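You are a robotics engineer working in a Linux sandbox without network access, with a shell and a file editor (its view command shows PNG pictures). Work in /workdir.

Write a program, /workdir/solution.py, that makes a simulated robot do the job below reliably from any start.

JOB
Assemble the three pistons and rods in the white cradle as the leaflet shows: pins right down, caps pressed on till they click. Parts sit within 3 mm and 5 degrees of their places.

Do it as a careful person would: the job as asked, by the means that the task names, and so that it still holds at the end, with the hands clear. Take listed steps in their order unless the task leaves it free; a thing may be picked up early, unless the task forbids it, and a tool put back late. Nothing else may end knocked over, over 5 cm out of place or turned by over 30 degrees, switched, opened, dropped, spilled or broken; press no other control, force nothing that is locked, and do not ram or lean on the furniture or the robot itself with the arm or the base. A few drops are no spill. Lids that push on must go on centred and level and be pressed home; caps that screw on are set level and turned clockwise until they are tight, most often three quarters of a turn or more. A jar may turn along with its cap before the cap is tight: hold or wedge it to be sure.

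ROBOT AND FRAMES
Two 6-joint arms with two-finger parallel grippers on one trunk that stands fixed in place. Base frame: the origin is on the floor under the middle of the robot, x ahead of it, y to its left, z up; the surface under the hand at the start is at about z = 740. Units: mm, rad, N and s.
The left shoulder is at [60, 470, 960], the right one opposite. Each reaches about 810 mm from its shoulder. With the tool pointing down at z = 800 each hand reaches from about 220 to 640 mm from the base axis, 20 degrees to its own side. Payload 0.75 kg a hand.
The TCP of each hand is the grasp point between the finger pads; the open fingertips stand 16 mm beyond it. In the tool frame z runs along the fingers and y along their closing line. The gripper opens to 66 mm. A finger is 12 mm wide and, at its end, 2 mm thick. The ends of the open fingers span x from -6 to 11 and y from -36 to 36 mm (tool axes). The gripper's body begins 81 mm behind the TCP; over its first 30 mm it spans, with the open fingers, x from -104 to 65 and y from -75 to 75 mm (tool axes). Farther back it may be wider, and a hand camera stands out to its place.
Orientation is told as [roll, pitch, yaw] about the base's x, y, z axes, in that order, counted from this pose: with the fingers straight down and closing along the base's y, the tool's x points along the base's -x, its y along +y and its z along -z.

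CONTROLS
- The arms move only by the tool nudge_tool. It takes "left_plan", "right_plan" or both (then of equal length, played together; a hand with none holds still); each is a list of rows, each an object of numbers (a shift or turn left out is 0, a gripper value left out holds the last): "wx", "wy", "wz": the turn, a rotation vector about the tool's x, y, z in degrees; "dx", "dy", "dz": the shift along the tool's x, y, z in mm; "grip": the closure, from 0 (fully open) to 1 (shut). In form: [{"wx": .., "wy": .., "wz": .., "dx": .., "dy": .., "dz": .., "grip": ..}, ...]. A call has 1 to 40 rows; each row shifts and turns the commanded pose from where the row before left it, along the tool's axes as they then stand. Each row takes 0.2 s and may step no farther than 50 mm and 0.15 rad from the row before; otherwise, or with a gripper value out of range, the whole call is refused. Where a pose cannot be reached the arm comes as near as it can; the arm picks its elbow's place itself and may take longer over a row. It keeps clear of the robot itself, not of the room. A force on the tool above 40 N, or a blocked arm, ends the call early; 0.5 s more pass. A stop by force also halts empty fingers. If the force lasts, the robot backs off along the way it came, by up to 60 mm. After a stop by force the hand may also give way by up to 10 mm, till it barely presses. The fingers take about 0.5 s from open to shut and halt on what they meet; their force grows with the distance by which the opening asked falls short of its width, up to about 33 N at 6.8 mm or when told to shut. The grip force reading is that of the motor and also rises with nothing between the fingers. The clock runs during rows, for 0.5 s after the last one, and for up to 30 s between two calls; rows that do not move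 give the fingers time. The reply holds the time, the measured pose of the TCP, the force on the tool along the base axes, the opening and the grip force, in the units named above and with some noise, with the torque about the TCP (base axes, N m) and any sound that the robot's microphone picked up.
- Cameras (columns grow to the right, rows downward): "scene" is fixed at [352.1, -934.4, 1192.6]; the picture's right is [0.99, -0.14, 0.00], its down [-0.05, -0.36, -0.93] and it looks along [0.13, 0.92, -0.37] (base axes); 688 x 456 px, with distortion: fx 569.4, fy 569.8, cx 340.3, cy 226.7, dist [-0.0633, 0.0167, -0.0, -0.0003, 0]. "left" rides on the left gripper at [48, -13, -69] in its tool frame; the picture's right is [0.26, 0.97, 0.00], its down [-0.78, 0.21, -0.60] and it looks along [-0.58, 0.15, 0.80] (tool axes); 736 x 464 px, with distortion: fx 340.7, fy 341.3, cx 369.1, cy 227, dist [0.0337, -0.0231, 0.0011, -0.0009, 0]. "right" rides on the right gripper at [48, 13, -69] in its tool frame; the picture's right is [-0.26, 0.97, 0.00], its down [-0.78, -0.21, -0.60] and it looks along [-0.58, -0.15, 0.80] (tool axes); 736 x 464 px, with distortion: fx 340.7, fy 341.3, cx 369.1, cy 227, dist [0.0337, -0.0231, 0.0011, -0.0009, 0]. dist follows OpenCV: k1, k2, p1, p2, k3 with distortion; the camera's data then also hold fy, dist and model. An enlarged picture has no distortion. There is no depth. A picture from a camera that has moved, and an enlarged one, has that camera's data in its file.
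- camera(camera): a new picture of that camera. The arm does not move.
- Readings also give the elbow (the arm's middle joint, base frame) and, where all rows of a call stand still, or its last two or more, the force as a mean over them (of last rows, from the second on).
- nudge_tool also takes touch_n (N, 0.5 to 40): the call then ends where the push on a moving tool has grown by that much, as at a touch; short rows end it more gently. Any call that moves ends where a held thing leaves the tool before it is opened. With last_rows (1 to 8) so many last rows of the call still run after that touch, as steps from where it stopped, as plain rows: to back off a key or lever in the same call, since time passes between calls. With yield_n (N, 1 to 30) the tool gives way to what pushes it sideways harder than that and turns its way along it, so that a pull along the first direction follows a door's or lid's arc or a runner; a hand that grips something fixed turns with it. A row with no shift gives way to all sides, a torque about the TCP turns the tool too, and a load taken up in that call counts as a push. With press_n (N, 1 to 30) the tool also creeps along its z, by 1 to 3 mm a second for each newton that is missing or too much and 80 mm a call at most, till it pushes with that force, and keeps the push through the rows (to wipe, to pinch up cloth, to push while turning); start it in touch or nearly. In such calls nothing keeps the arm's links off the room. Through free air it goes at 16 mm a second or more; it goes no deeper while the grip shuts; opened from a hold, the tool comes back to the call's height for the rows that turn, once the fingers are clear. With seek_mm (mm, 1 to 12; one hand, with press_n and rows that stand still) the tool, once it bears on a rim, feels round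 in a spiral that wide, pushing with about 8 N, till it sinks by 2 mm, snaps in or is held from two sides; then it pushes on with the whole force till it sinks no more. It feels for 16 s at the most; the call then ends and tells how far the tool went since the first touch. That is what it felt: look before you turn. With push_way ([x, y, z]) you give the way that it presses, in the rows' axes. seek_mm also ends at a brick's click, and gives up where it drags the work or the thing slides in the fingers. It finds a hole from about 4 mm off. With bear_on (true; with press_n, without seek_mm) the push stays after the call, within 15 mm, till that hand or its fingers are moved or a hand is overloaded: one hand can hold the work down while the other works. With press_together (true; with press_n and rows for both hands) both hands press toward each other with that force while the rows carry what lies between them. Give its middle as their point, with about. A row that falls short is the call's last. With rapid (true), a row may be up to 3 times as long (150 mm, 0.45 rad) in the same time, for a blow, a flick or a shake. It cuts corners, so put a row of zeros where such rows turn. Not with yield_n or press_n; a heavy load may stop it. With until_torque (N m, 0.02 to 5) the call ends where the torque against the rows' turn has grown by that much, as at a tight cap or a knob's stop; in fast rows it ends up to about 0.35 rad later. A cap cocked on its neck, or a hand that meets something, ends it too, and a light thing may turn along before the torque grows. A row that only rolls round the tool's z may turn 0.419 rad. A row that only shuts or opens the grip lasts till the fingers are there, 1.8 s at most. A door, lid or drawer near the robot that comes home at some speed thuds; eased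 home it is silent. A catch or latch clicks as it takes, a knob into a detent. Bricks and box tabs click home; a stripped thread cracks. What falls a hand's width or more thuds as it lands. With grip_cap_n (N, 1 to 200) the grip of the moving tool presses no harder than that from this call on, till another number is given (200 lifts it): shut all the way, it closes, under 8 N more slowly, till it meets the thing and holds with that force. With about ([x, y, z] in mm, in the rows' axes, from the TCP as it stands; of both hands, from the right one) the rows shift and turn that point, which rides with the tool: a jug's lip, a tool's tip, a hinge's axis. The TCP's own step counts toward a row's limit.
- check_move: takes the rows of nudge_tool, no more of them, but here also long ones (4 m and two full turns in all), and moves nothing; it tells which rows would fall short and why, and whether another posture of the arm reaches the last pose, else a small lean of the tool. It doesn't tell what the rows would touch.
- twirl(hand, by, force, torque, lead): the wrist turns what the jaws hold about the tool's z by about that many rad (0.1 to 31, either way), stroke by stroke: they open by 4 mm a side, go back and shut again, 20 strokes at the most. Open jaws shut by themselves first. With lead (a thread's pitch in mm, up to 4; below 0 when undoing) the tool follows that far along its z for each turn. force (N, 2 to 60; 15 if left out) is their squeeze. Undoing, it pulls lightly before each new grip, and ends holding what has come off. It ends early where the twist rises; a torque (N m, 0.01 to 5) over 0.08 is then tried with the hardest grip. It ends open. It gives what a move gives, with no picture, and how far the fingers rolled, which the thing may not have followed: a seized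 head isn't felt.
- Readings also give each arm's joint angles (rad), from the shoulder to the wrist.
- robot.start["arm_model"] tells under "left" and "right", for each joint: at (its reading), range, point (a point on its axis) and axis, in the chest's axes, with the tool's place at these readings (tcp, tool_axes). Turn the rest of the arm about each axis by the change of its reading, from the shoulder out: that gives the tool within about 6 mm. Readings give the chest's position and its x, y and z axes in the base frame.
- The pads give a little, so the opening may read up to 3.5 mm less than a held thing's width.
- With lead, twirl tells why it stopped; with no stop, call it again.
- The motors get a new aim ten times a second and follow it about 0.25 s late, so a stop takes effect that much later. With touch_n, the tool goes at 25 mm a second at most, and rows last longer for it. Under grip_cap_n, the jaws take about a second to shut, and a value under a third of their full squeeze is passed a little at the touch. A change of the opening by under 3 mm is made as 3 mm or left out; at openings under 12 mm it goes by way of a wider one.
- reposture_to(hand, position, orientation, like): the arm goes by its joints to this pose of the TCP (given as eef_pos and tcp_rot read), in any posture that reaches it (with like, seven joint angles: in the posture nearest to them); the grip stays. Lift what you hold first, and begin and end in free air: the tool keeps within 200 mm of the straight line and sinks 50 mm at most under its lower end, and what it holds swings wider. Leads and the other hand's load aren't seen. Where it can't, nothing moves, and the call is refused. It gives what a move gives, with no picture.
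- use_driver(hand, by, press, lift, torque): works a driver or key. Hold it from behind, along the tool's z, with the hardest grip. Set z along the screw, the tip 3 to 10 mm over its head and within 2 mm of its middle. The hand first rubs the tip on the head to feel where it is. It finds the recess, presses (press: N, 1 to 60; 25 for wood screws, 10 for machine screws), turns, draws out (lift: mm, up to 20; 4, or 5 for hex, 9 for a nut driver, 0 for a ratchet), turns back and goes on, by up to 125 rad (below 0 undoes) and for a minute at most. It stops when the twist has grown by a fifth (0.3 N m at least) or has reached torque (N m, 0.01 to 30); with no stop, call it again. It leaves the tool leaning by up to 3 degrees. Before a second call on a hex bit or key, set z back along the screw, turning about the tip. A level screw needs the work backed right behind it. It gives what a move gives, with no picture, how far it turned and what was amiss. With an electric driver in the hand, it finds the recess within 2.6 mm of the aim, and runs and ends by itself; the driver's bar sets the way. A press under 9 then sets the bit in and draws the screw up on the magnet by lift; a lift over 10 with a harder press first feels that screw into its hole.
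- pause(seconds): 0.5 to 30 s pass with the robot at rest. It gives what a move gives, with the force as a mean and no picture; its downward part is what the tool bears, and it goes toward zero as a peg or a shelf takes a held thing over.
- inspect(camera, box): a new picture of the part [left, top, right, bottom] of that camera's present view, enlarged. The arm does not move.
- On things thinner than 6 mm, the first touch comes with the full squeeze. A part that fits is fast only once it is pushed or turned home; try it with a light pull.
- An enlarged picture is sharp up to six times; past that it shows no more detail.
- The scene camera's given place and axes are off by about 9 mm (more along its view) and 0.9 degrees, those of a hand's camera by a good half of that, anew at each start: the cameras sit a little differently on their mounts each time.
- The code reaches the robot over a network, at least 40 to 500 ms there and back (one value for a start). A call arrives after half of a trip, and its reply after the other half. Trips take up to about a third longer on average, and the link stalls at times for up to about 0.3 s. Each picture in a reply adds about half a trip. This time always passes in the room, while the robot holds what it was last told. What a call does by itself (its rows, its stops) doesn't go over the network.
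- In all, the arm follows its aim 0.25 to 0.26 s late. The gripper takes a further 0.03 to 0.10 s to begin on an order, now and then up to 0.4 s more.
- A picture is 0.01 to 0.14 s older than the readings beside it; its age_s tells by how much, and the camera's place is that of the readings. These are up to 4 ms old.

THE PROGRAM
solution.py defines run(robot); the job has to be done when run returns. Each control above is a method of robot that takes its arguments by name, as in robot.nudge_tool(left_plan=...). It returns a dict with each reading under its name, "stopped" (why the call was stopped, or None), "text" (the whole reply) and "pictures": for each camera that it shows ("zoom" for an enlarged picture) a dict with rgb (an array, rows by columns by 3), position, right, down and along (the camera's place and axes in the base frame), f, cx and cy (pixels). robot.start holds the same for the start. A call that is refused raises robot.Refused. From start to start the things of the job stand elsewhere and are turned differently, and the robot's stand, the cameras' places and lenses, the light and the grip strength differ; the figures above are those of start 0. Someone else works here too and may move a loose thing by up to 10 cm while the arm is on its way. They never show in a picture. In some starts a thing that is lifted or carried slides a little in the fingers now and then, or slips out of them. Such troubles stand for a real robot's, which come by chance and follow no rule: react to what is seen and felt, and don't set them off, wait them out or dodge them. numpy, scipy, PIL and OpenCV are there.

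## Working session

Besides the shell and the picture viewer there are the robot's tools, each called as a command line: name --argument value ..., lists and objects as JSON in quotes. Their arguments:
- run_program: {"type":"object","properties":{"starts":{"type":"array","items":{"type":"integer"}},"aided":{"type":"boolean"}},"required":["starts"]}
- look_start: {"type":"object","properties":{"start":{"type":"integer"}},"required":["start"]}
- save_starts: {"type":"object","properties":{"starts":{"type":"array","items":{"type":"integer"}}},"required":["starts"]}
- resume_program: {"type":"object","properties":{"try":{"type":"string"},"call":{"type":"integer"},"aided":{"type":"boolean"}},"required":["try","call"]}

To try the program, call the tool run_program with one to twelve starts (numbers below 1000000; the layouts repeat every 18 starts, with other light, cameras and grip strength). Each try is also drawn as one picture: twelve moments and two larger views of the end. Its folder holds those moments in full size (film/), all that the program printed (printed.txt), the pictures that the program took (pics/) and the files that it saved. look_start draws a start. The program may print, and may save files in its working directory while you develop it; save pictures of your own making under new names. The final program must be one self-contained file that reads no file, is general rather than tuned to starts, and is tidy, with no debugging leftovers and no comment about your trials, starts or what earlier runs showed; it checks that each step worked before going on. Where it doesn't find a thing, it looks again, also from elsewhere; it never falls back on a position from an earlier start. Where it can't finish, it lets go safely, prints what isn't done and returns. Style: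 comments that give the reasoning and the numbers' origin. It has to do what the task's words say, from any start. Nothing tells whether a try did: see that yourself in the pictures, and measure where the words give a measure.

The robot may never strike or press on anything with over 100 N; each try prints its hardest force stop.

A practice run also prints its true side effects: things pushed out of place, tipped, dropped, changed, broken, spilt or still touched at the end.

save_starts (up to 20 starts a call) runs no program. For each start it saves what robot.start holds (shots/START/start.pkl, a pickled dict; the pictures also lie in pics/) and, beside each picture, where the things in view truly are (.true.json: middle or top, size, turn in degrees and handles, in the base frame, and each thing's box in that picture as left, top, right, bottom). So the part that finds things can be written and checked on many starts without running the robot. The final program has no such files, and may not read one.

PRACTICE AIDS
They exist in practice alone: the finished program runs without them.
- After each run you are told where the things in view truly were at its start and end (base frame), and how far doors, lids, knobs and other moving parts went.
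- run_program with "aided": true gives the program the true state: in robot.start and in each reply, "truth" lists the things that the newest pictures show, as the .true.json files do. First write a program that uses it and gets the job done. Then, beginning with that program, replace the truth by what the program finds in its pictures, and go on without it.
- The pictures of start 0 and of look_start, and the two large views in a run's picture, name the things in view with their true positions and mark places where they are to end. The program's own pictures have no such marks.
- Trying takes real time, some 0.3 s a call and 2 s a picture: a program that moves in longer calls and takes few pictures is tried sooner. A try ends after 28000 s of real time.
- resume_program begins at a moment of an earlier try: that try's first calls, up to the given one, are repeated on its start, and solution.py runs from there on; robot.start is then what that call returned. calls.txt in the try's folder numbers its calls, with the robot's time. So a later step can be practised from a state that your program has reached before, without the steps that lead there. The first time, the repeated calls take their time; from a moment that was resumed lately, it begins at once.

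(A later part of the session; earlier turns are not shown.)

run_program --starts '[166,167,168,169,170,171]'

```text
start 166: the program ran to its end; ended at 1275 s after 1040 calls; force stops 0; side effects: none; picture: runs/058_start166/film.png
truly, at the start (base frame, mm): piston middle [594.0, 374.0, 779.0], turned -85.0 degrees; connecting rod middle [689.0, -226.0, 748.0], turned -84.0 degrees; gudgeon pin middle [465.0, 301.0, 763.0], turned -85.0 degrees; piston middle [601.0, 284.0, 779.0], turned -85.0 degrees; connecting rod middle [634.0, -316.0, 748.0], turned -90.0 degrees; gudgeon pin middle [469.0, 253.0, 763.0], turned -85.0 degrees; piston middle [609.0, 194.0, 779.0], turned -85.0 degrees; connecting rod middle [665.0, -447.0, 748.0], turned -89.0 degrees; gudgeon pin middle [473.0, 205.0, 763.0], turned -85.0 degrees; big-end cap middle [400.0, -168.0, 748.0], turned -108.0 degrees; big-end cap middle [515.0, -319.0, 748.0], turned -51.0 degrees; big-end cap middle [459.0, -318.0, 748.0], turned -83.0 degrees
truly, at the end (base frame, mm): piston middle [655.0, -102.0, 779.0], turned -85.0 degrees; connecting rod middle [579.0, 71.0, 778.0], turned -85.0 degrees; gudgeon pin middle [644.0, -14.0, 780.0], turned -51.0 degrees; piston middle [640.0, 77.0, 779.0], turned -85.0 degrees; connecting rod middle [594.0, -108.0, 779.0], turned -84.0 degrees; gudgeon pin middle [651.0, -102.0, 780.0], turned -73.0 degrees; piston middle [647.0, -14.0, 779.0], turned -85.0 degrees; connecting rod middle [587.0, -18.0, 778.0], turned -86.0 degrees; gudgeon pin middle [636.0, 77.0, 780.0], turned -141.0 degrees; big-end cap middle [520.0, 65.0, 779.0], turned -85.0 degrees; big-end cap middle [528.0, -22.0, 779.0], turned -86.0 degrees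; big-end cap middle [535.0, -114.0, 779.0], turned -84.0 degrees
All twelve parts were seen to sit, and each cap clicked.

start 167: the program ran to its end; ended at 1169 s after 1004 calls; force stops 0; side effects: none; picture: runs/058_start167/film.png
truly, at the start (base frame, mm): piston middle [596.0, 362.0, 779.0], turned -88.0 degrees; connecting rod middle [596.0, -248.0, 748.0], turned -83.0 degrees; gudgeon pin middle [464.0, 294.0, 763.0], turned -88.0 degrees; piston middle [599.0, 272.0, 779.0], turned -88.0 degrees; connecting rod middle [643.0, -334.0, 748.0], turned -85.0 degrees; gudgeon pin middle [466.0, 246.0, 763.0], turned -88.0 degrees; piston middle [603.0, 182.0, 779.0], turned -88.0 degrees; connecting rod middle [664.0, -430.0, 748.0], turned -81.0 degrees; gudgeon pin middle [468.0, 198.0, 763.0], turned -88.0 degrees; big-end cap middle [392.0, -117.0, 748.0], turned -100.0 degrees; big-end cap middle [524.0, -364.0, 748.0], turned -89.0 degrees; big-end cap middle [393.0, -335.0, 748.0], turned -73.0 degrees
truly, at the end (base frame, mm): piston middle [636.0, -118.0, 779.0], turned -88.0 degrees; connecting rod middle [568.0, 59.0, 778.0], turned -88.0 degrees; gudgeon pin middle [628.0, -27.0, 780.0], turned 171.0 degrees; piston middle [629.0, 62.0, 779.0], turned -88.0 degrees; connecting rod middle [575.0, -120.0, 778.0], turned -88.0 degrees; gudgeon pin middle [632.0, -119.0, 780.0], turned -77.0 degrees; piston middle [632.0, -26.0, 779.0], turned -88.0 degrees; connecting rod middle [571.0, -29.0, 778.0], turned -88.0 degrees; gudgeon pin middle [625.0, 62.0, 780.0], turned -118.0 degrees; big-end cap middle [509.0, 57.0, 779.0], turned -88.0 degrees; big-end cap middle [512.0, -31.0, 779.0], turned -88.0 degrees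; big-end cap middle [516.0, -122.0, 779.0], turned -88.0 degrees
All twelve parts were seen to sit, and each cap clicked.

start 168: the program ran to its end; ended at 1479 s after 911 calls; force stops 0; side effects: none; picture: runs/058_start168/film.png
truly, at the start (base frame, mm): piston middle [576.0, 402.0, 779.0], turned -84.0 degrees; connecting rod middle [643.0, -179.0, 748.0], turned -81.0 degrees; gudgeon pin middle [450.0, 326.0, 763.0], turned -84.0 degrees; piston middle [586.0, 312.0, 779.0], turned -84.0 degrees; connecting rod middle [676.0, -282.0, 748.0], turned -79.0 degrees; gudgeon pin middle [455.0, 278.0, 763.0], turned -84.0 degrees; piston middle [595.0, 223.0, 779.0], turned -84.0 degrees; connecting rod middle [698.0, -376.0, 748.0], turned -82.0 degrees; gudgeon pin middle [460.0, 230.0, 763.0], turned -84.0 degrees; big-end cap middle [440.0, -172.0, 748.0], turned -56.0 degrees; big-end cap middle [504.0, -207.0, 748.0], turned -63.0 degrees; big-end cap middle [397.0, -329.0, 748.0], turned -44.0 degrees
truly, at the end (base frame, mm): piston middle [648.0, -74.0, 779.0], turned -84.0 degrees; connecting rod middle [568.0, 98.0, 778.0], turned -84.0 degrees; gudgeon pin middle [635.0, 15.0, 780.0], turned -165.0 degrees; piston middle [629.0, 105.0, 779.0], turned -84.0 degrees; connecting rod middle [587.0, -80.0, 778.0], turned -85.0 degrees; gudgeon pin middle [644.0, -74.0, 780.0], turned 176.0 degrees; piston middle [638.0, 15.0, 779.0], turned -84.0 degrees; connecting rod middle [577.0, 10.0, 778.0], turned -85.0 degrees; gudgeon pin middle [625.0, 104.0, 780.0], turned 29.0 degrees; big-end cap middle [509.0, 92.0, 779.0], turned -84.0 degrees; big-end cap middle [528.0, -85.0, 779.0], turned -85.0 degrees;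 big-end cap middle [519.0, 4.0, 779.0], turned -85.0 degrees
All twelve parts were seen to sit, and each cap clicked.

start 169: the program ran to its end; ended at 1201 s after 941 calls; force stops 0; side effects: none; picture: runs/058_start169/film.png
truly, at the start (base frame, mm): piston middle [579.0, 385.0, 779.0], turned -86.0 degrees; connecting rod middle [602.0, -220.0, 748.0], turned -83.0 degrees; gudgeon pin middle [451.0, 313.0, 763.0], turned -86.0 degrees; piston middle [586.0, 295.0, 779.0], turned -86.0 degrees; connecting rod middle [606.0, -307.0, 748.0], turned -77.0 degrees; gudgeon pin middle [454.0, 265.0, 763.0], turned -86.0 degrees; piston middle [593.0, 206.0, 779.0], turned -86.0 degrees; connecting rod middle [602.0, -438.0, 748.0], turned -112.0 degrees; gudgeon pin middle [458.0, 217.0, 763.0], turned -86.0 degrees; big-end cap middle [373.0, -192.0, 748.0], turned -90.0 degrees; big-end cap middle [485.0, -303.0, 748.0], turned -95.0 degrees; big-end cap middle [407.0, -377.0, 748.0], turned -48.0 degrees
truly, at the end (base frame, mm): piston middle [636.0, -91.0, 779.0], turned -86.0 degrees; connecting rod middle [562.0, 82.0, 779.0], turned -85.0 degrees; gudgeon pin middle [626.0, -2.0, 780.0], turned -161.0 degrees; piston middle [623.0, 87.0, 779.0], turned -86.0 degrees; connecting rod middle [576.0, -96.0, 778.0], turned -86.0 degrees; gudgeon pin middle [633.0, -91.0, 780.0], turned 156.0 degrees; piston middle [630.0, -2.0, 779.0], turned -86.0 degrees; connecting rod middle [569.0, -6.0, 778.0], turned -86.0 degrees; gudgeon pin middle [619.0, 87.0, 780.0], turned 19.0 degrees; big-end cap middle [503.0, 77.0, 779.0], turned -85.0 degrees; big-end cap middle [517.0, -100.0, 779.0], turned -86.0 degrees; big-end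 cap middle [510.0, -10.0, 779.0], turned -86.0 degrees
All twelve parts were seen to sit, and each cap clicked.

start 170: the program ran to its end; ended at 1445 s after 1018 calls; force stops 0; side effects: none; picture: runs/058_start170/film.png
truly, at the start (base frame, mm): piston middle [603.0, 362.0, 779.0], turned -87.0 degrees; connecting rod middle [692.0, -227.0, 748.0], turned -79.0 degrees; gudgeon pin middle [472.0, 293.0, 763.0], turned -87.0 degrees; piston middle [607.0, 272.0, 779.0], turned -87.0 degrees; connecting rod middle [624.0, -326.0, 748.0], turned -95.0 degrees; gudgeon pin middle [475.0, 245.0, 763.0], turned -87.0 degrees; piston middle [612.0, 182.0, 779.0], turned -87.0 degrees; connecting rod middle [648.0, -444.0, 748.0], turned -94.0 degrees; gudgeon pin middle [477.0, 197.0, 763.0], turned -87.0 degrees; big-end cap middle [392.0, -126.0, 748.0], turned -50.0 degrees; big-end cap middle [488.0, -250.0, 748.0], turned -49.0 degrees; big-end cap middle [394.0, -352.0, 748.0], turned -55.0 degrees
truly, at the end (base frame, mm): piston middle [648.0, -116.0, 779.0], turned -87.0 degrees; connecting rod middle [578.0, 60.0, 778.0], turned -86.0 degrees; gudgeon pin middle [640.0, -28.0, 780.0], turned 36.0 degrees; piston middle [639.0, 64.0, 779.0], turned -87.0 degrees; connecting rod middle [587.0, -119.0, 778.0], turned -87.0 degrees; gudgeon pin middle [645.0, -117.0, 780.0], turned 31.0 degrees; piston middle [644.0, -27.0, 779.0], turned -87.0 degrees; connecting rod middle [583.0, -30.0, 778.0], turned -88.0 degrees; gudgeon pin middle [635.0, 64.0, 780.0], turned -122.0 degrees; big-end cap middle [519.0, 56.0, 779.0], turned -86.0 degrees; big-end cap middle [528.0, -122.0, 779.0], turned -87.0 degrees; big-end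 cap middle [524.0, -32.0, 779.0], turned -88.0 degrees
All twelve parts were seen to sit, and each cap clicked.

start 171: the program ran to its end; ended at 1278 s after 952 calls; force stops 0; side effects: none; picture: runs/058_start171/film.png
truly, at the start (base frame, mm): piston middle [566.0, 402.0, 779.0], turned -84.0 degrees; connecting rod middle [662.0, -183.0, 748.0], turned -69.0 degrees; gudgeon pin middle [440.0, 325.0, 763.0], turned -84.0 degrees; piston middle [576.0, 312.0, 779.0], turned -84.0 degrees; connecting rod middle [655.0, -287.0, 748.0], turned -82.0 degrees; gudgeon pin middle [445.0, 277.0, 763.0], turned -84.0 degrees; piston middle [586.0, 223.0, 779.0], turned -84.0 degrees; connecting rod middle [619.0, -420.0, 748.0], turned -85.0 degrees; gudgeon pin middle [451.0, 230.0, 763.0], turned -84.0 degrees; big-end cap middle [543.0, -232.0, 748.0], turned -85.0 degrees; big-end cap middle [414.0, -194.0, 748.0], turned -111.0 degrees; big-end cap middle [466.0, -374.0, 748.0], turned -117.0 degrees
truly, at the end (base frame, mm): piston middle [641.0, -73.0, 779.0], turned -84.0 degrees; connecting rod middle [560.0, 99.0, 778.0], turned -83.0 degrees; gudgeon pin middle [627.0, 15.0, 780.0], turned 17.0 degrees; piston middle [621.0, 106.0, 779.0], turned -84.0 degrees; connecting rod middle [580.0, -80.0, 778.0], turned -84.0 degrees; gudgeon pin middle [637.0, -73.0, 780.0], turned 174.0 degrees; piston middle [631.0, 16.0, 779.0], turned -84.0 degrees; connecting rod middle [570.0, 10.0, 778.0], turned -84.0 degrees; gudgeon pin middle [617.0, 105.0, 780.0], turned -141.0 degrees; big-end cap middle [522.0, -86.0, 779.0], turned -84.0 degrees; big-end cap middle [502.0, 92.0, 779.0], turned -83.0 degrees; big-end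 cap middle [511.0, 4.0, 779.0], turned -84.0 degrees
All twelve parts were seen to sit, and each cap clicked.
```

run_program --starts '[172,173,174,175,176,177]'

```text
start 172: the program ran to its end; ended at 1139 s after 918 calls; force stops 0; side effects: none; picture: runs/059_start172/film.png
truly, at the start (base frame, mm): piston middle [578.0, 402.0, 779.0], turned -84.0 degrees; connecting rod middle [607.0, -187.0, 748.0], turned -84.0 degrees; gudgeon pin middle [451.0, 328.0, 763.0], turned -84.0 degrees; piston middle [587.0, 313.0, 779.0], turned -84.0 degrees; connecting rod middle [676.0, -263.0, 748.0], turned -75.0 degrees; gudgeon pin middle [455.0, 280.0, 763.0], turned -84.0 degrees; piston middle [595.0, 223.0, 779.0], turned -84.0 degrees; connecting rod middle [633.0, -403.0, 748.0], turned -120.0 degrees; gudgeon pin middle [460.0, 232.0, 763.0], turned -84.0 degrees; big-end cap middle [394.0, -94.0, 748.0], turned -74.0 degrees; big-end cap middle [437.0, -275.0, 748.0], turned -59.0 degrees; big-end cap middle [501.0, -288.0, 748.0], turned -55.0 degrees
truly, at the end (base frame, mm): piston middle [645.0, -74.0, 779.0], turned -84.0 degrees; connecting rod middle [567.0, 100.0, 778.0], turned -84.0 degrees; gudgeon pin middle [633.0, 15.0, 780.0], turned 32.0 degrees; piston middle [628.0, 107.0, 779.0], turned -84.0 degrees; connecting rod middle [585.0, -79.0, 778.0], turned -85.0 degrees; gudgeon pin middle [642.0, -74.0, 780.0], turned -71.0 degrees; piston middle [637.0, 15.0, 779.0], turned -84.0 degrees; connecting rod middle [576.0, 10.0, 778.0], turned -85.0 degrees; gudgeon pin middle [624.0, 106.0, 780.0], turned 40.0 degrees; big-end cap middle [509.0, 93.0, 779.0], turned -84.0 degrees; big-end cap middle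 [526.0, -84.0, 779.0], turned -85.0 degrees; big-end cap middle [517.0, 6.0, 779.0], turned -85.0 degrees
All twelve parts were seen to sit, and each cap clicked.

start 173: the program ran to its end; ended at 1390 s after 1060 calls; force stops 0; side effects: none; picture: runs/059_start173/film.png
truly, at the start (base frame, mm): piston middle [627.0, 345.0, 779.0], turned -90.0 degrees; connecting rod middle [674.0, -246.0, 748.0], turned -80.0 degrees; gudgeon pin middle [492.0, 284.0, 763.0], turned -90.0 degrees; piston middle [626.0, 255.0, 779.0], turned -90.0 degrees; connecting rod middle [595.0, -348.0, 748.0], turned -87.0 degrees; gudgeon pin middle [492.0, 236.0, 763.0], turned -90.0 degrees; piston middle [625.0, 165.0, 779.0], turned -90.0 degrees; connecting rod middle [582.0, -432.0, 748.0], turned -87.0 degrees; gudgeon pin middle [491.0, 188.0, 763.0], turned -90.0 degrees; big-end cap middle [411.0, -244.0, 748.0], turned -78.0 degrees; big-end cap middle [418.0, -361.0, 748.0], turned -67.0 degrees; big-end cap middle [468.0, -465.0, 748.0], turned -71.0 degrees
truly, at the end (base frame, mm): piston middle [644.0, -135.0, 779.0], turned -90.0 degrees; connecting rod middle [584.0, 45.0, 778.0], turned -90.0 degrees; gudgeon pin middle [641.0, -44.0, 780.0], turned -40.0 degrees; piston middle [645.0, 45.0, 779.0], turned -90.0 degrees; connecting rod middle [583.0, -134.0, 778.0], turned -91.0 degrees; gudgeon pin middle [640.0, -135.0, 780.0], turned -175.0 degrees; piston middle [644.0, -44.0, 779.0], turned -90.0 degrees; connecting rod middle [583.0, -44.0, 778.0], turned -91.0 degrees; gudgeon pin middle [642.0, 45.0, 780.0], turned -127.0 degrees; big-end cap middle [525.0, 46.0, 779.0], turned -90.0 degrees; big-end cap middle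 [524.0, -133.0, 779.0], turned -91.0 degrees; big-end cap middle [524.0, -43.0, 779.0], turned -91.0 degrees
All twelve parts were seen to sit, and each cap clicked.

start 174: the program ran to its end; ended at 1325 s after 930 calls; force stops 0; side effects: none; picture: runs/059_start174/film.png
truly, at the start (base frame, mm): piston middle [585.0, 408.0, 779.0], turned -85.0 degrees; connecting rod middle [662.0, -161.0, 748.0], turned -82.0 degrees; gudgeon pin middle [457.0, 334.0, 763.0], turned -85.0 degrees; piston middle [592.0, 318.0, 779.0], turned -85.0 degrees; connecting rod middle [684.0, -266.0, 748.0], turned -108.0 degrees; gudgeon pin middle [461.0, 287.0, 763.0], turned -85.0 degrees; piston middle [600.0, 228.0, 779.0], turned -85.0 degrees; connecting rod middle [645.0, -391.0, 748.0], turned -105.0 degrees; gudgeon pin middle [465.0, 239.0, 763.0], turned -85.0 degrees; big-end cap middle [553.0, -199.0, 748.0], turned -68.0 degrees; big-end cap middle [474.0, -304.0, 748.0], turned -76.0 degrees; big-end cap middle [523.0, -299.0, 748.0], turned -91.0 degrees
truly, at the end (base frame, mm): piston middle [647.0, -70.0, 779.0], turned -85.0 degrees; connecting rod middle [570.0, 105.0, 778.0], turned -84.0 degrees; gudgeon pin middle [635.0, 20.0, 780.0], turned -170.0 degrees; piston middle [631.0, 111.0, 779.0], turned -85.0 degrees; connecting rod middle [586.0, -75.0, 778.0], turned -85.0 degrees; gudgeon pin middle [643.0, -70.0, 780.0], turned 160.0 degrees; piston middle [639.0, 21.0, 779.0], turned -85.0 degrees; connecting rod middle [578.0, 16.0, 778.0], turned -86.0 degrees; gudgeon pin middle [628.0, 111.0, 780.0], turned 25.0 degrees; big-end cap middle [512.0, 99.0, 779.0], turned -84.0 degrees; big-end cap middle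 [519.0, 11.0, 779.0], turned -86.0 degrees; big-end cap middle [527.0, -80.0, 779.0], turned -85.0 degrees
All twelve parts were seen to sit, and each cap clicked.

start 175: the program ran to its end; ended at 5680 s after 2178 calls; force stops 1, the hardest at 52 N; side effects: none; picture: runs/059_start175/film.png
truly, at the start (base frame, mm): piston middle [612.0, 366.0, 779.0], turned -89.0 degrees; connecting rod middle [597.0, -229.0, 748.0], turned -85.0 degrees; gudgeon pin middle [479.0, 301.0, 763.0], turned -89.0 degrees; piston middle [614.0, 276.0, 779.0], turned -89.0 degrees; connecting rod middle [676.0, -323.0, 748.0], turned -86.0 degrees; gudgeon pin middle [480.0, 253.0, 763.0], turned -89.0 degrees; piston middle [616.0, 186.0, 779.0], turned -89.0 degrees; connecting rod middle [614.0, -449.0, 748.0], turned -99.0 degrees; gudgeon pin middle [482.0, 205.0, 763.0], turned -89.0 degrees; big-end cap middle [381.0, -124.0, 748.0], turned -127.0 degrees; big-end cap middle [488.0, -273.0, 748.0], turned -97.0 degrees; big-end cap middle [543.0, -319.0, 748.0], turned -93.0 degrees
truly, at the end (base frame, mm): piston middle [644.0, -112.0, 779.0], turned -89.0 degrees; connecting rod middle [577.0, 65.0, 778.0], turned -88.0 degrees; gudgeon pin middle [638.0, -22.0, 780.0], turned -55.0 degrees; piston middle [639.0, 67.0, 779.0], turned -90.0 degrees; connecting rod middle [582.0, -114.0, 778.0], turned -89.0 degrees; gudgeon pin middle [640.0, -112.0, 780.0], turned -74.0 degrees; piston middle [642.0, -23.0, 779.0], turned -89.0 degrees; connecting rod middle [581.0, -24.0, 778.0], turned -89.0 degrees; gudgeon pin middle [635.0, 67.0, 780.0], turned -125.0 degrees; big-end cap middle [381.0, -124.0, 748.0], turned -127.0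 degrees; big-end cap middle [488.0, -273.0, 748.0], turned -97.0 degrees; big-end cap middle [543.0, -319.0, 748.0], turned -93.0 degrees
Stopped: gave up on a pin: the pin is not where it was.
Not done: middle pin, left cap, right cap, middle cap.

start 176: the program ran to its end; ended at 1922 s after 1036 calls; force stops 0; side effects: none; picture: runs/059_start176/film.png
truly, at the start (base frame, mm): piston middle [583.0, 380.0, 779.0], turned -85.0 degrees; connecting rod middle [632.0, -219.0, 748.0], turned -97.0 degrees; gudgeon pin middle [454.0, 307.0, 763.0], turned -85.0 degrees; piston middle [590.0, 290.0, 779.0], turned -85.0 degrees; connecting rod middle [677.0, -319.0, 748.0], turned -86.0 degrees; gudgeon pin middle [459.0, 259.0, 763.0], turned -85.0 degrees; piston middle [598.0, 200.0, 779.0], turned -85.0 degrees; connecting rod middle [656.0, -439.0, 748.0], turned -78.0 degrees; gudgeon pin middle [463.0, 211.0, 763.0], turned -85.0 degrees; big-end cap middle [383.0, -195.0, 748.0], turned -83.0 degrees; big-end cap middle [424.0, -271.0, 748.0], turned -101.0 degrees; big-end cap middle [504.0, -342.0, 748.0], turned -53.0 degrees
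truly, at the end (base frame, mm): piston middle [644.0, -97.0, 779.0], turned -85.0 degrees; connecting rod middle [568.0, 77.0, 778.0], turned -84.0 degrees; gudgeon pin middle [633.0, -7.0, 780.0], turned -53.0 degrees; piston middle [629.0, 83.0, 779.0], turned -85.0 degrees; connecting rod middle [583.0, -102.0, 778.0], turned -86.0 degrees; gudgeon pin middle [640.0, -97.0, 780.0], turned -76.0 degrees; piston middle [636.0, -7.0, 779.0], turned -85.0 degrees; connecting rod middle [576.0, -11.0, 778.0], turned -85.0 degrees; gudgeon pin middle [625.0, 83.0, 780.0], turned -119.0 degrees; big-end cap middle [509.0, 71.0, 779.0], turned -84.0 degrees; big-end cap middle [524.0, -106.0, 779.0], turned -86.0 degrees; big-end cap middle [517.0, -16.0, 779.0], turned -85.0 degrees
All twelve parts were seen to sit, and each cap clicked.

start 177: the program ran to its end; ended at 1439 s after 955 calls; force stops 0; side effects: none; picture: runs/059_start177/film.png
truly, at the start (base frame, mm): piston middle [585.0, 372.0, 779.0], turned -87.0 degrees; connecting rod middle [609.0, -229.0, 748.0], turned -96.0 degrees; gudgeon pin middle [454.0, 303.0, 763.0], turned -87.0 degrees; piston middle [590.0, 282.0, 779.0], turned -87.0 degrees; connecting rod middle [593.0, -315.0, 748.0], turned -87.0 degrees; gudgeon pin middle [457.0, 255.0, 763.0], turned -87.0 degrees; piston middle [595.0, 192.0, 779.0], turned -87.0 degrees; connecting rod middle [629.0, -399.0, 748.0], turned -89.0 degrees; gudgeon pin middle [460.0, 207.0, 763.0], turned -87.0 degrees; big-end cap middle [495.0, -245.0, 748.0], turned -89.0 degrees; big-end cap middle [415.0, -222.0, 748.0], turned -101.0 degrees; big-end cap middle [429.0, -345.0, 748.0], turned -93.0 degrees
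truly, at the end (base frame, mm): piston middle [632.0, -105.0, 779.0], turned -87.0 degrees; connecting rod middle [561.0, 70.0, 778.0], turned -86.0 degrees; gudgeon pin middle [623.0, -16.0, 780.0], turned -159.0 degrees; piston middle [622.0, 74.0, 779.0], turned -87.0 degrees; connecting rod middle [571.0, -109.0, 778.0], turned -86.0 degrees; gudgeon pin middle [628.0, -105.0, 780.0], turned 156.0 degrees; piston middle [627.0, -15.0, 779.0], turned -87.0 degrees; connecting rod middle [566.0, -19.0, 778.0], turned -87.0 degrees; gudgeon pin middle [618.0, 74.0, 780.0], turned 15.0 degrees; big-end cap middle [512.0, -114.0, 779.0], turned -86.0 degrees; big-end cap middle [502.0, 66.0, 779.0], turned -86.0 degrees; big-end cap middle [507.0, -22.0, 779.0], turned -87.0 degrees
All twelve parts were seen to sit, and each cap clicked.
```

View /workdir/runs/058_start170/film.png

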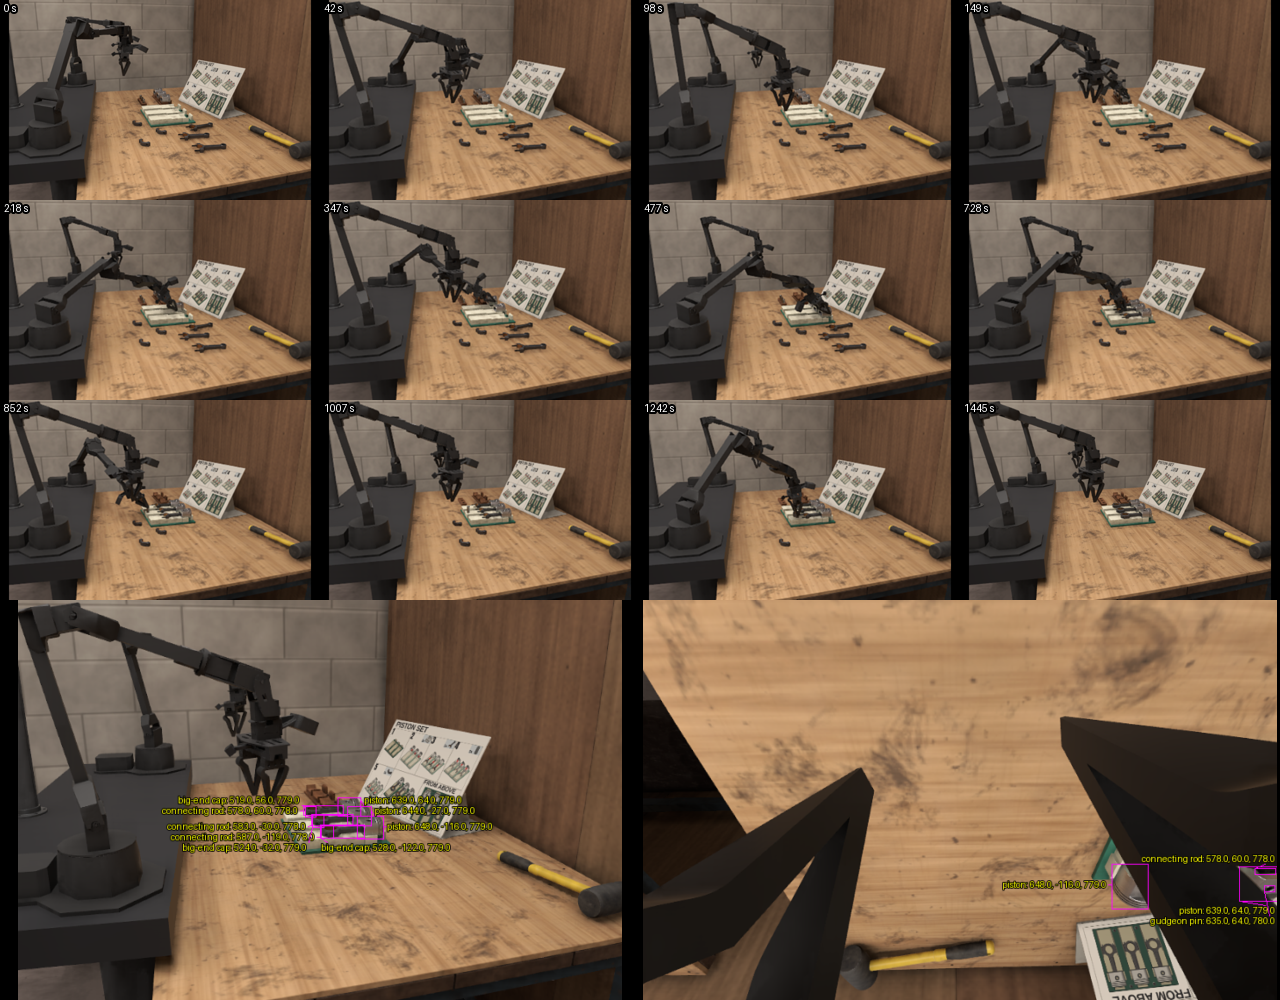

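```bash
cd /workdir && md5sum solution.py final_v3.py && ls runs/059_start175 && ls runs/059_start175/pics | wc -l && grep -n "reposture\|stop" runs/059_start175/calls.txt | cut -c1-200 | head -30; sed -n 1,12p runs/059_start175/calls.txt | cut -c1-200
```

```text
7da616197291c42fc339854a72ce66ca  solution.py
7da616197291c42fc339854a72ce66ca  final_v3.py
calls.txt
film
film.png
pics
printed.txt
solution.py
1822
1:1 0.9 s reposture_to
2:2 1.8 s reposture_to
1222:1222 2692.2 s reposture_to
1 0.9 s reposture_to
2 1.8 s reposture_to
3 5.8 s nudge_tool
4 9.6 s nudge_tool
5 9.8 s inspect
6 14.1 s nudge_tool
7 14.5 s inspect
8 17.0 s nudge_tool
9 17.3 s inspect
10 20.8 s nudge_tool
11 21.0 s inspect
12 23.1 s nudge_tool
```

```bash
cd /workdir && cat sol/h_eyes.py
```

```text
# ---------------------------------------------------------------------------------------------------- finding the parts

ASKEW = spread(6, 0.15)                 # the doubt of a part that may lie in any way
SEATED = 0.8, 0.3, 0.005, 0.008         # the play of a part in the cradle: see lying
POOR, FAIR, SURE = 0.45, 0.55, 0.66     # shares of a fit: see Fit


def jostled(model, T, step, steps):
    """A pose, and those that are turned from it about the model's middle by up to so many steps."""
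    middle, marks = shift(*model.middle), range(-steps, steps + 1)
    return [T @ middle @ pose(rotv(step * np.array(v))) @ inv(middle)
            for v in itertools.product(marks, repeat=3) if np.linalg.norm(v) < 1.25 * steps]


def distinct(poses):
    """Without those that would come to the same fit as an earlier one."""
    kept = []
    for T in poses:
        if all(distance(T, other) > 70 for other in kept):
            kept.append(T)
    return kept


def strange(shot, scene):
    """Over a view's grid: what the known things don't explain, which of them each pixel shows, and its place.

    Wood is warm in colour even where stained or shaded, and metal isn't. On the cradle, metal isn't green, and it is
    darker than white faces that are turned the same way.
    """
    view = shot.views[0]
    rgb, uv = view.grid()
    _, stuff, normal, owner = (a.reshape(*rgb.shape[:2], *a.shape[1:]) for a in cast(shot.placed(scene), view.rays(uv)))
    P = on_plane(shot, view, uv, TABLE + 15).reshape(rgb.shape)
    within = (P[..., 0] > 210) & (P[..., 0] < 850) & (np.abs(P[..., 1]) < 620)
    total = rgb.sum(-1) + 12
    warm = (rgb[..., 0] - rgb[..., 2]) / total
    # The known things may lie 2 mm beside where they are thought to.
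    rim = np.ones((2 * int(0.7 * view.f / (shot.pose[2, 3] - TABLE) + 0.5) + 1,) * 2)

    def inner(mask):
        return cv2.erode(mask.astype(np.uint8), rim) > 0

    wood = inner((owner < 0) | (stuff == BROWN)) & within
    metal = wood & (warm < 0.72 * np.median(warm[wood])) if wood.sum() > 500 else np.zeros_like(wood)
    metal |= inner(stuff == GREEN) & (likeness(rgb, GREEN) < 0.5)
    for way in np.r_[np.eye(3), -np.eye(3)]:
        white = inner((stuff == WHITE) & (normal @ (way @ shot.pose[:3, :3]) > 0.9))
        if white.sum() > 100:
            metal |= white & (total < 0.7 * np.median(total[white]))
    return metal, owner, P


def patches(shot, scene):
    """Unexplained patches, as (place, area in mm2, places of its pixels, whether it shows whole)."""
    view, (metal, owner, P) = shot.views[0], strange(shot, scene)
    count, labels = cv2.connectedComponents(cv2.dilate(metal.astype(np.uint8), np.ones((3, 3))))
    rays = apply(inv(shot.pose), P)
    area = (3 / view.f) ** 2 * rays[..., 2] ** 3 / np.linalg.norm(rays, axis=2)
    masks = [metal & (labels == k) for k in range(1, count)]
    free = cv2.erode((owner < len(scene)).astype(np.uint8), np.ones((7, 7)), borderValue=0) > 0
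    return [(P[m].mean(0), area[m].sum(), P[m], free[m].all()) for m in masks]


class Eyes(Cell):
    """Finds the parts and keeps their poses up to date."""

    def glance(self, arm, *targets):
        """A shot whose camera is set right by as much of the cradle as shows in it."""
        shot = arm.shoot(*targets)
        Fit(shot, {shot: CAMERA_SPREAD}, [self.cradle], self.scene(arm), 4.0)
        return shot

    def recognise(self, arm, kinds, fallen, place, reach=0.0, pixels=None):
        """The merit and the part, of these kinds, that best fits an enlarged picture at a place or within reach of it.

        A part that may have fallen is tried in all the ways that it can rest, and then in any attitude.
        """
        shot = self.glance(arm, (place, 2.6 * max(k.model.radius for k in kinds) + 2 * reach + 20 + 30 * fallen))
        eye, scene, found = shot.pose[:3, 3], self.scene(arm), [(0, None)]
        metal, _, grid = strange(shot, scene)
        # Edges within 8 mm of something strange count most; a shiny part may mirror the table, so not these alone.
        margin = np.ones((2 * int(8 * shot.views[0].f / 3 / (eye[2] - TABLE)) + 1,) * 2)
        heed = 1 - 0.6 * fallen * (1 - cv2.dilate(metal.astype(float), margin))
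        aside = self.cradle.distance((*place[:2], TABLE + 3))

        def raised(point, height):
            return eye + (point - eye) * (height - eye[2]) / (point[2] - eye[2])

        def covers(part, points):
            rays = apply(inv(shot.pose), points)
            return cast(shot.placed([part] + scene), rays / rays[:, 2:])[3] == 0

        def weigh(part, doubt):
            fit = Fit(shot, {part: doubt}, [], scene + [part], 3.0)
            # A pose that is free in all ways fits a little better even where it is wrong.
            merit = fit.share[part] - 0.08 * part.askew
            merit *= fit.shown[part] > 4 * part.model.radius and self.possible(part)
            if merit > 0.4 and pixels is not None:      # it has to cover the patch: a cap also fits a rod's end
                merit *= ramp(covers(part, pixels).mean(), 0, 0.7 - 0.3 * fallen)
            if merit > 0.4 and fallen:                  # and it has to be more than some of the cradle's edges
                covered = covers(part, grid.reshape(-1, 3))
                merit *= ramp(metal.ravel()[covered].sum() / (covered.sum() + 1), 0, 0.15)
            NOTE('recognise', fit, part, place, merit)
            found.append((merit, part))

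        # The table, the cradle's plate and its lanes.
        floors = [0] * int(not fallen or aside > -reach - 2) + [7, LANE] * int(fallen and aside < reach + 10)
        for kind, floor in itertools.product(kinds, floors):
            model = kind.model
            for rest in [kind.laid] + [T for T in kind.rests if fallen and distance(T, kind.laid) > 5]:
                height = TABLE + floor + apply(rest, model.middle)[2]
                foot = (*raised(place, height)[:2], TABLE + floor)
                # A step of the turn moves the model's ends by about 5 mm.
                count = 1 if kind is PINS and rest[2, 2] > 0.9 else int(1.2 * model.radius)
                poses = [pose(rz(a), foot) @ rest for a in np.arange(count) * 2 * np.pi / count]
                for T in search(shot, model, poses, reach + 12 + 0.3 * model.radius, scene, 3 - fallen, heed=heed):
                    middle = apply(T, model.middle)
                    weigh(Part(kind, shift(*raised(middle, height) - middle) @ T), lying(T, 6, 4, 0.015, 0.15))
        for kind in kinds if fallen and max(f[0] for f in found) < 0.75 else ():
            model, spot = kind.model, raised(place, TABLE + kind.rests[0][2, 3] + (18 if aside < 20 else 4))
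            poses = [pose(R, spot) @ shift(*-model.middle) for R in kind.tumbles]
            poses = [shift(*unit(spot - eye) * depth) @ T
                     for rough in search(shot, model, poses, reach + 15 + 0.3 * model.radius, (), 40, 2.0, heed)
                     for T in jostled(model, rough, 0.15, 1) for depth in (0, -14, 14)]
            for T in distinct(search(shot, model, poses, 6, scene, len(poses), heed=heed))[:6]:
                weigh(Part(kind, T, True), ASKEW)
        return max(found, key=lambda f: f[0])

    def possible(self, part):
        """Whether a pose keeps out of the table, by what one picture tells of height, and off the other parts."""
        others = [p for p in self.parts if p.kind is part.kind and p is not part]
        return (apply(part.pose, part.model.skin)[:, 2].min() > TABLE - 10
                and all(np.linalg.norm(part.middle - p.middle) > 12 for p in others))

    def missing(self):
        return [k for k in KINDS if sum(p.kind is k for p in self.parts) < 3]

    def hunt(self, kinds, stands, fallen, least):
        """Looks from one stand (arm, place) after another till all three of each of these kinds are known."""
        for arm, place in stands:
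            if not set(kinds) & set(self.missing()):
                break
            self.face(arm, np.array([*place, TABLE]), 0, 0.05, 270)
            shot = self.glance(arm)
            NOTE('hunt', shot, self.scene(arm))
            nearest_first = sorted(patches(shot, self.scene(arm)), key=lambda p: np.linalg.norm(p[0][:2] - place))
            for spot, area, pixels, whole in nearest_first:
                # With its shank behind a finger, a rod's big end looks like a cap. Out of its rack, a part may mirror
                # the table or lie half hidden.
                likely = [k for k in self.missing() if k in kinds and (whole or k is not CAPS)
                          and max(40, k.patch[0] / (1 + 3 * fallen)) < area < k.patch[1]]
                # Beyond 45 degrees from straight down, parts hide one another; a later stand will do better.
                if likely and np.linalg.norm(spot[:2] - shot.pose[:2, 3]) < 1.1 * (shot.pose[2, 3] - TABLE):
                    merit, part = self.recognise(arm, likely, fallen, spot, 0, pixels)
                    if merit > least:
                        self.parts.append(part)

    def stands(self, arm):
        """Places to look at that cover an arm's side of the table twice over."""
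        return [(arm, np.array([x, y * arm.side])) for x, y in
                ((400, 230), (540, 230), (560, 380), (420, 400), (330, 300), (480, 300), (600, 300), (620, 450),
                 (520, 100), (340, 80))]

    def survey(self):
        """Finds all twelve parts. Those that stand in racks are looked for on the left first, the rest on the right."""
        left, right = self.arms
        for kinds, first, second in (((RODS, CAPS), right, left), ((PISTONS, PINS), left, right)):
            self.hunt(kinds, self.stands(first) + self.stands(second), False, FAIR)
        for part in self.parts:
            if part.kind is PISTONS:
                self.racks.append(Body(PISTON_RACK, part.pose))
            elif part.kind is PINS:
                self.racks.append(Body(PIN_RACK, pose(self.cradle.pose[:3, :3], part.middle)))

    def comb(self, near):
        """Looks everywhere for what is missing, from a place outward: first for a sure fit, then for a fair one."""
        round_it = np.clip(near[:2] + [(0, 0), (-90, 0), (0, 110), (0, -110), (90, 0)], (280, -560), (720, 560))
        channels = [apply(self.cradle.pose, (x, y, 0))[:2] for x in (-110, 20) for y in (-45, 45)]
        wide = [stand for arm in self.arms for stand in self.stands(arm) + [(arm, place) for place in channels]]
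        wide.sort(key=lambda stand: np.linalg.norm(stand[1] - near[:2]))
        stands = [(self.nearer(place), place) for place in round_it] + wide
        self.hunt(KINDS, stands[:10], True, SURE)
        self.hunt(KINDS, stands, True, FAIR)

    def lose(self, part):
        """Looks for a part that has fallen or been moved: right under where it was last known, and then everywhere."""
        self.parts.remove(part)
        known, under = len(self.parts), np.r_[part.middle[:2], TABLE + 30]
        self.face(self.nearer(under), under, 0, 0.05, 240)
        merit, found = self.recognise(self.nearer(under), [part.kind], True, under, 35)
        if merit > SURE:
            self.parts.append(found)
        self.comb(under)
        for found in self.parts[known:]:
            found.pose = min((found.pose @ pose(R) for R in FLIP), key=lambda T: distance(T, part.pose))
            found.missed, found.clicked = part.missed, part.clicked and found.kind is CAPS
            # A piston that has gone far may have rolled over.
            found.unsure = found.kind is PISTONS and (part.unsure or distance(found.pose, part.pose) > 100)
            self.falls += [under, found.middle]
            NOTE('found', found.kind.name, pp(found.pose), found.askew, found.unsure)

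    def find_clip(self, piston):
        """Sees whether a piston's upper hole has the clip in it, a flat ring from 5.7 to 7.9 mm out.

        From one point to the next along that ring, the tone changes by 0.07 at most; round an open hole, whose
        shiny wall shows, by 0.11 at least. A value near the middle of these calls for another view.
        """
        arm = self.nearer(piston.middle)
        for turn, tilt in ((0, 0.25), (0.6, 0), (-0.6, 0.5)):
            self.face(arm, piston.middle, turn, tilt, 180)
            if not self.look(arm, piston, ASKEW):
                return self.lose(piston)
            upright = piston.pose @ pose(FLIP[int(piston.pose[2, 2] < 0)])
            mouth = upright @ shift(BORE, 0, FLAT - 0.3)
            shot = arm.shoot((mouth[:3, 3], 50))
            rim = shot.ring(mouth, 8.6)
            seen = cast(shot.placed(self.scene(arm)), rim / rim[:, 2:])[0] > rim[:, 2] - 3
            if arm.slant(mouth) < 0.85 and seen.mean() > 0.7:
                tones = np.array([[shot.tone(mouth @ shift(x, y), r) for r in (6.4, 7.2)]
                                  for x, y in itertools.product(np.linspace(-0.9, 0.9, 7), repeat=2)])
                changes = np.sqrt(((tones - np.roll(tones, 1, 2)) ** 2).mean(3))[..., seen & np.roll(seen, 1)]
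                change = np.percentile(changes, 80, axis=(1, 2)).min()
                NOTE('clip', change, arm.slant(mouth))
                piston.pose, piston.unsure = upright @ pose(FLIP[int(change < 0.088)]), False
                if abs(change - 0.088) > 0.017:
                    return

    def look(self, arm, part, doubt, reach=4.0, beside=(), guesses=()):
        """Measures a part anew, along with some that sit in the cradle beside it; tells whether it was found.

        Near the cradle they are measured against it. All that lies there is then set where this camera sees it,
        which cancels what is left of the arm's own error at this posture.
        """
        scene, near = self.scene(arm), [p for p in self.parts if self.cradle.distance(p.middle) < 60]
        local, loose = part in near, {part: doubt}
        for other in beside:
            other.pose = self.cradle.pose @ other.place
            loose[other] = lying(other.pose, *SEATED)
        shot = arm.shoot(*[(arm.tool[:3, 3], 1000)] * local,
                         *[(p.middle, 2.3 * p.model.radius + 4 * reach) for p in reversed(loose)])
        loose = {**loose, shot: CAMERA_SPREAD} if local else loose
        before = {item: item.pose for item in loose}

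        def beginnings():
            """A pose, its doubt, and by how much it has to fit better than the expected one."""
            yield before[part], doubt, 0
            yield from ((T, doubt, 0.04) for T in guesses)
            others = [b for b in scene if b is not part]
            if part.unsure:     # from its crown's side, a piston looks the same at any roll
                rolled = [before[part] @ pose(rx(a)) for a in np.radians(np.arange(15, 180, 15))]
                yield from ((T, ASKEW, 0.02) for T in search(shot, part.model, rolled, 10, others, 3))
            turned = jostled(part.model, before[part], 0.2, 2)
            yield from ((T, ASKEW, 0.1) for T in search(shot, part.model, turned, 16, others, 6))

        best, poses, askew = POOR, before, False
        for part.pose, loose[part], handicap in beginnings():
            fit = Fit(shot, loose, [self.cradle] * local, scene, reach)
            NOTE('look', fit, before)
            if fit.share[part] - handicap > best and fit.shown[part] > 1.5 * part.model.radius and self.possible(part):
                best, askew = fit.share[part] - handicap, loose[part] is ASKEW
                poses = {item: item.pose for item in loose}
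            for item in loose:
                item.pose = before[item]
            if best > SURE + 0.14 * part.unsure:
                break
        for item in loose:
            item.pose = poses[item]
        part.askew |= askew
        back = arm.tool @ arm.mount @ inv(shot.pose)
        for body in {self.cradle, *near, part}:
            body.pose = back @ body.pose
        if arm.load is part:
            arm.hold = inv(arm.tool) @ part.pose
        return best > POOR
```

View /workdir/runs/059_start175/film.png

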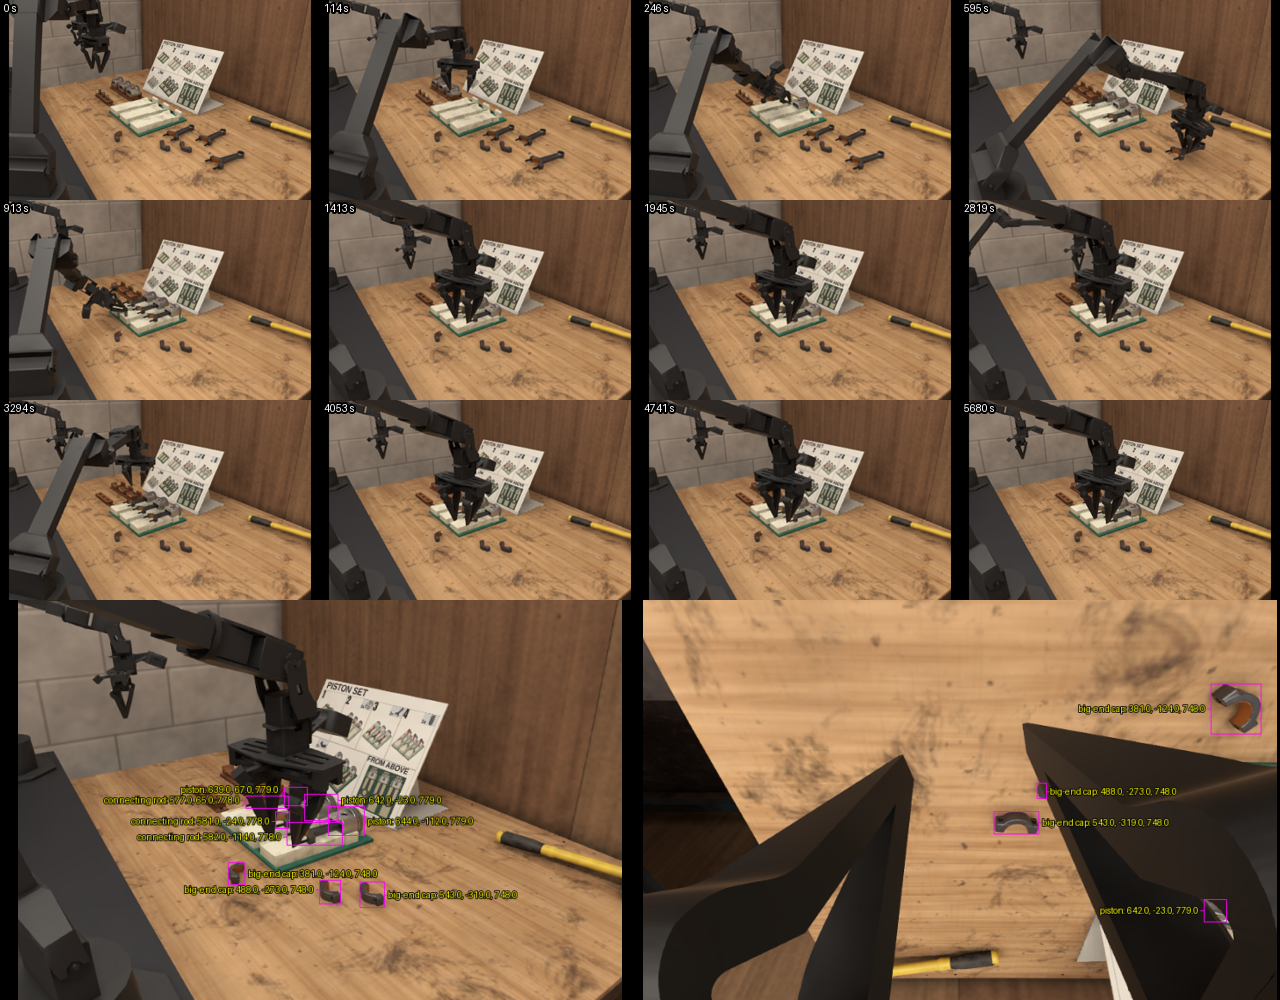

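```bash
cd /workdir && cat mont.py; awk '$2>800 && $2<1250' runs/059_start175/calls.txt | grep -v nudge | tr '\n' ';'; echo; ls runs/059_start175/pics | sed -n 1,12p; ls runs/059_start175/pics | grep -c zoom
```

```text
import sys,cv2,numpy as np
def mont(files,cols,scale,out,labels=None):
    ims=[]
    for i,f in enumerate(files):
        im=cv2.imread(f) if isinstance(f,str) else f
        im=cv2.resize(im,None,fx=scale,fy=scale,interpolation=cv2.INTER_AREA if scale<1 else cv2.INTER_CUBIC)
        if labels: cv2.putText(im,str(labels[i]),(4,16),0,0.5,(0,255,255),1)
        ims.append(im)
    h=max(i.shape[0] for i in ims);w=max(i.shape[1] for i in ims)
    rows=(len(ims)+cols-1)//cols
    M=np.zeros((rows*h,cols*w,3),np.uint8)
    for i,im in enumerate(ims):
        M[i//cols*h:i//cols*h+im.shape[0],i%cols*w:i%cols*w+im.shape[1]]=im
    cv2.imwrite(out,M)
if __name__=='__main__':
    mont(sys.argv[4:],int(sys.argv[2]),float(sys.argv[3]),sys.argv[1],[f.split('/')[-1] for f in sys.argv[4:]])
567 806.1 s inspect;568 806.4 s inspect;570 811.1 s inspect;571 811.5 s inspect;577 817.5 s inspect;578 817.9 s inspect;579 818.2 s inspect;595 842.0 s inspect;596 842.4 s inspect;597 842.9 s inspect;600 854.1 s inspect;611 867.0 s inspect;613 873.0 s inspect;614 873.4 s inspect;626 886.5 s inspect;627 886.9 s inspect;631 904.5 s inspect;632 904.8 s inspect;643 917.5 s inspect;644 917.9 s inspect;646 923.0 s inspect;647 923.4 s inspect;652 928.5 s inspect;653 928.9 s inspect;654 929.3 s inspect;670 953.3 s inspect;671 953.6 s inspect;672 954.2 s inspect;674 956.8 s inspect;675 957.2 s inspect;676 957.8 s inspect;678 960.5 s inspect;680 967.6 s inspect;681 968.1 s inspect;683 976.4 s inspect;684 976.9 s inspect;687 993.8 s inspect;688 994.3 s inspect;691 1009.4 s inspect;693 1011.6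 s inspect;696 1021.8 s inspect;697 1022.3 s inspect;698 1029.5 s inspect;699 1036.2 s inspect;700 1042.2 s inspect;703 1059.7 s inspect;704 1060.2 s inspect;707 1078.4 s inspect;708 1078.9 s inspect;709 1086.5 s inspect;712 1103.8 s inspect;713 1104.2 s inspect;716 1120.7 s inspect;719 1130.7 s inspect;720 1131.2 s inspect;722 1140.0 s inspect;723 1140.5 s inspect;724 1148.6 s inspect;727 1164.5 s inspect;728 1165.0 s inspect;731 1180.2 s inspect;733 1182.4 s inspect;736 1192.6 s inspect;737 1193.1 s inspect;738 1200.6 s inspect;739 1207.2 s inspect;742 1224.4 s inspect;743 1224.9 s inspect;746 1242.9 s inspect;747 1243.4 s inspect;
000_left.json
000_left.png
000_right.json
000_right.png
000_scene.json
000_scene.png
006_zoom.json
006_zoom.png
009_zoom.json
009_zoom.png
011_zoom.json
011_zoom.png
1816
```

```bash
cd /workdir && ls runs/059_start175/pics | grep png | awk -F_ '$1>640 && $1<700' | tr '\n' ' '; cd runs/059_start175/pics; python3 ../../../mont.py /tmp/m.png 4 0.45 $(ls | grep png | awk -F_ '$1>651 && $1<690')
```

```text
645_zoom.png 646_zoom.png 647_zoom.png 650_zoom.png 662_zoom.png 664_zoom.png 665_zoom.png 677_zoom.png 678_zoom.png 682_zoom.png 683_zoom.png 695_zoom.png 696_zoom.png 698_zoom.png 699_zoom.png 
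```

View /tmp/m.png

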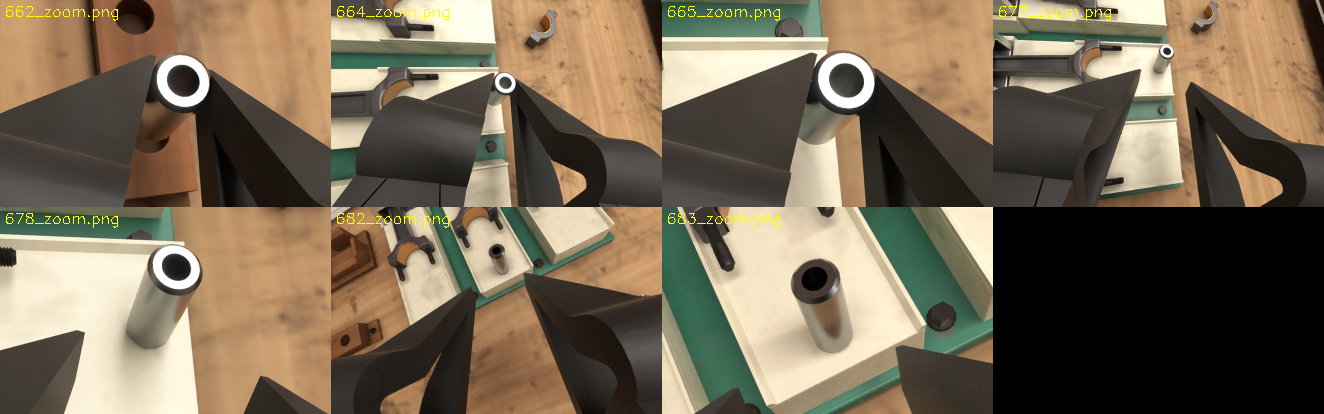

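```bash
cd /workdir/runs/059_start175/pics; python3 ../../../mont.py /tmp/m.png 3 0.65 $(ls | grep png | awk -F_ '$1>702 && $1<737')
```

```text
(no output)
```

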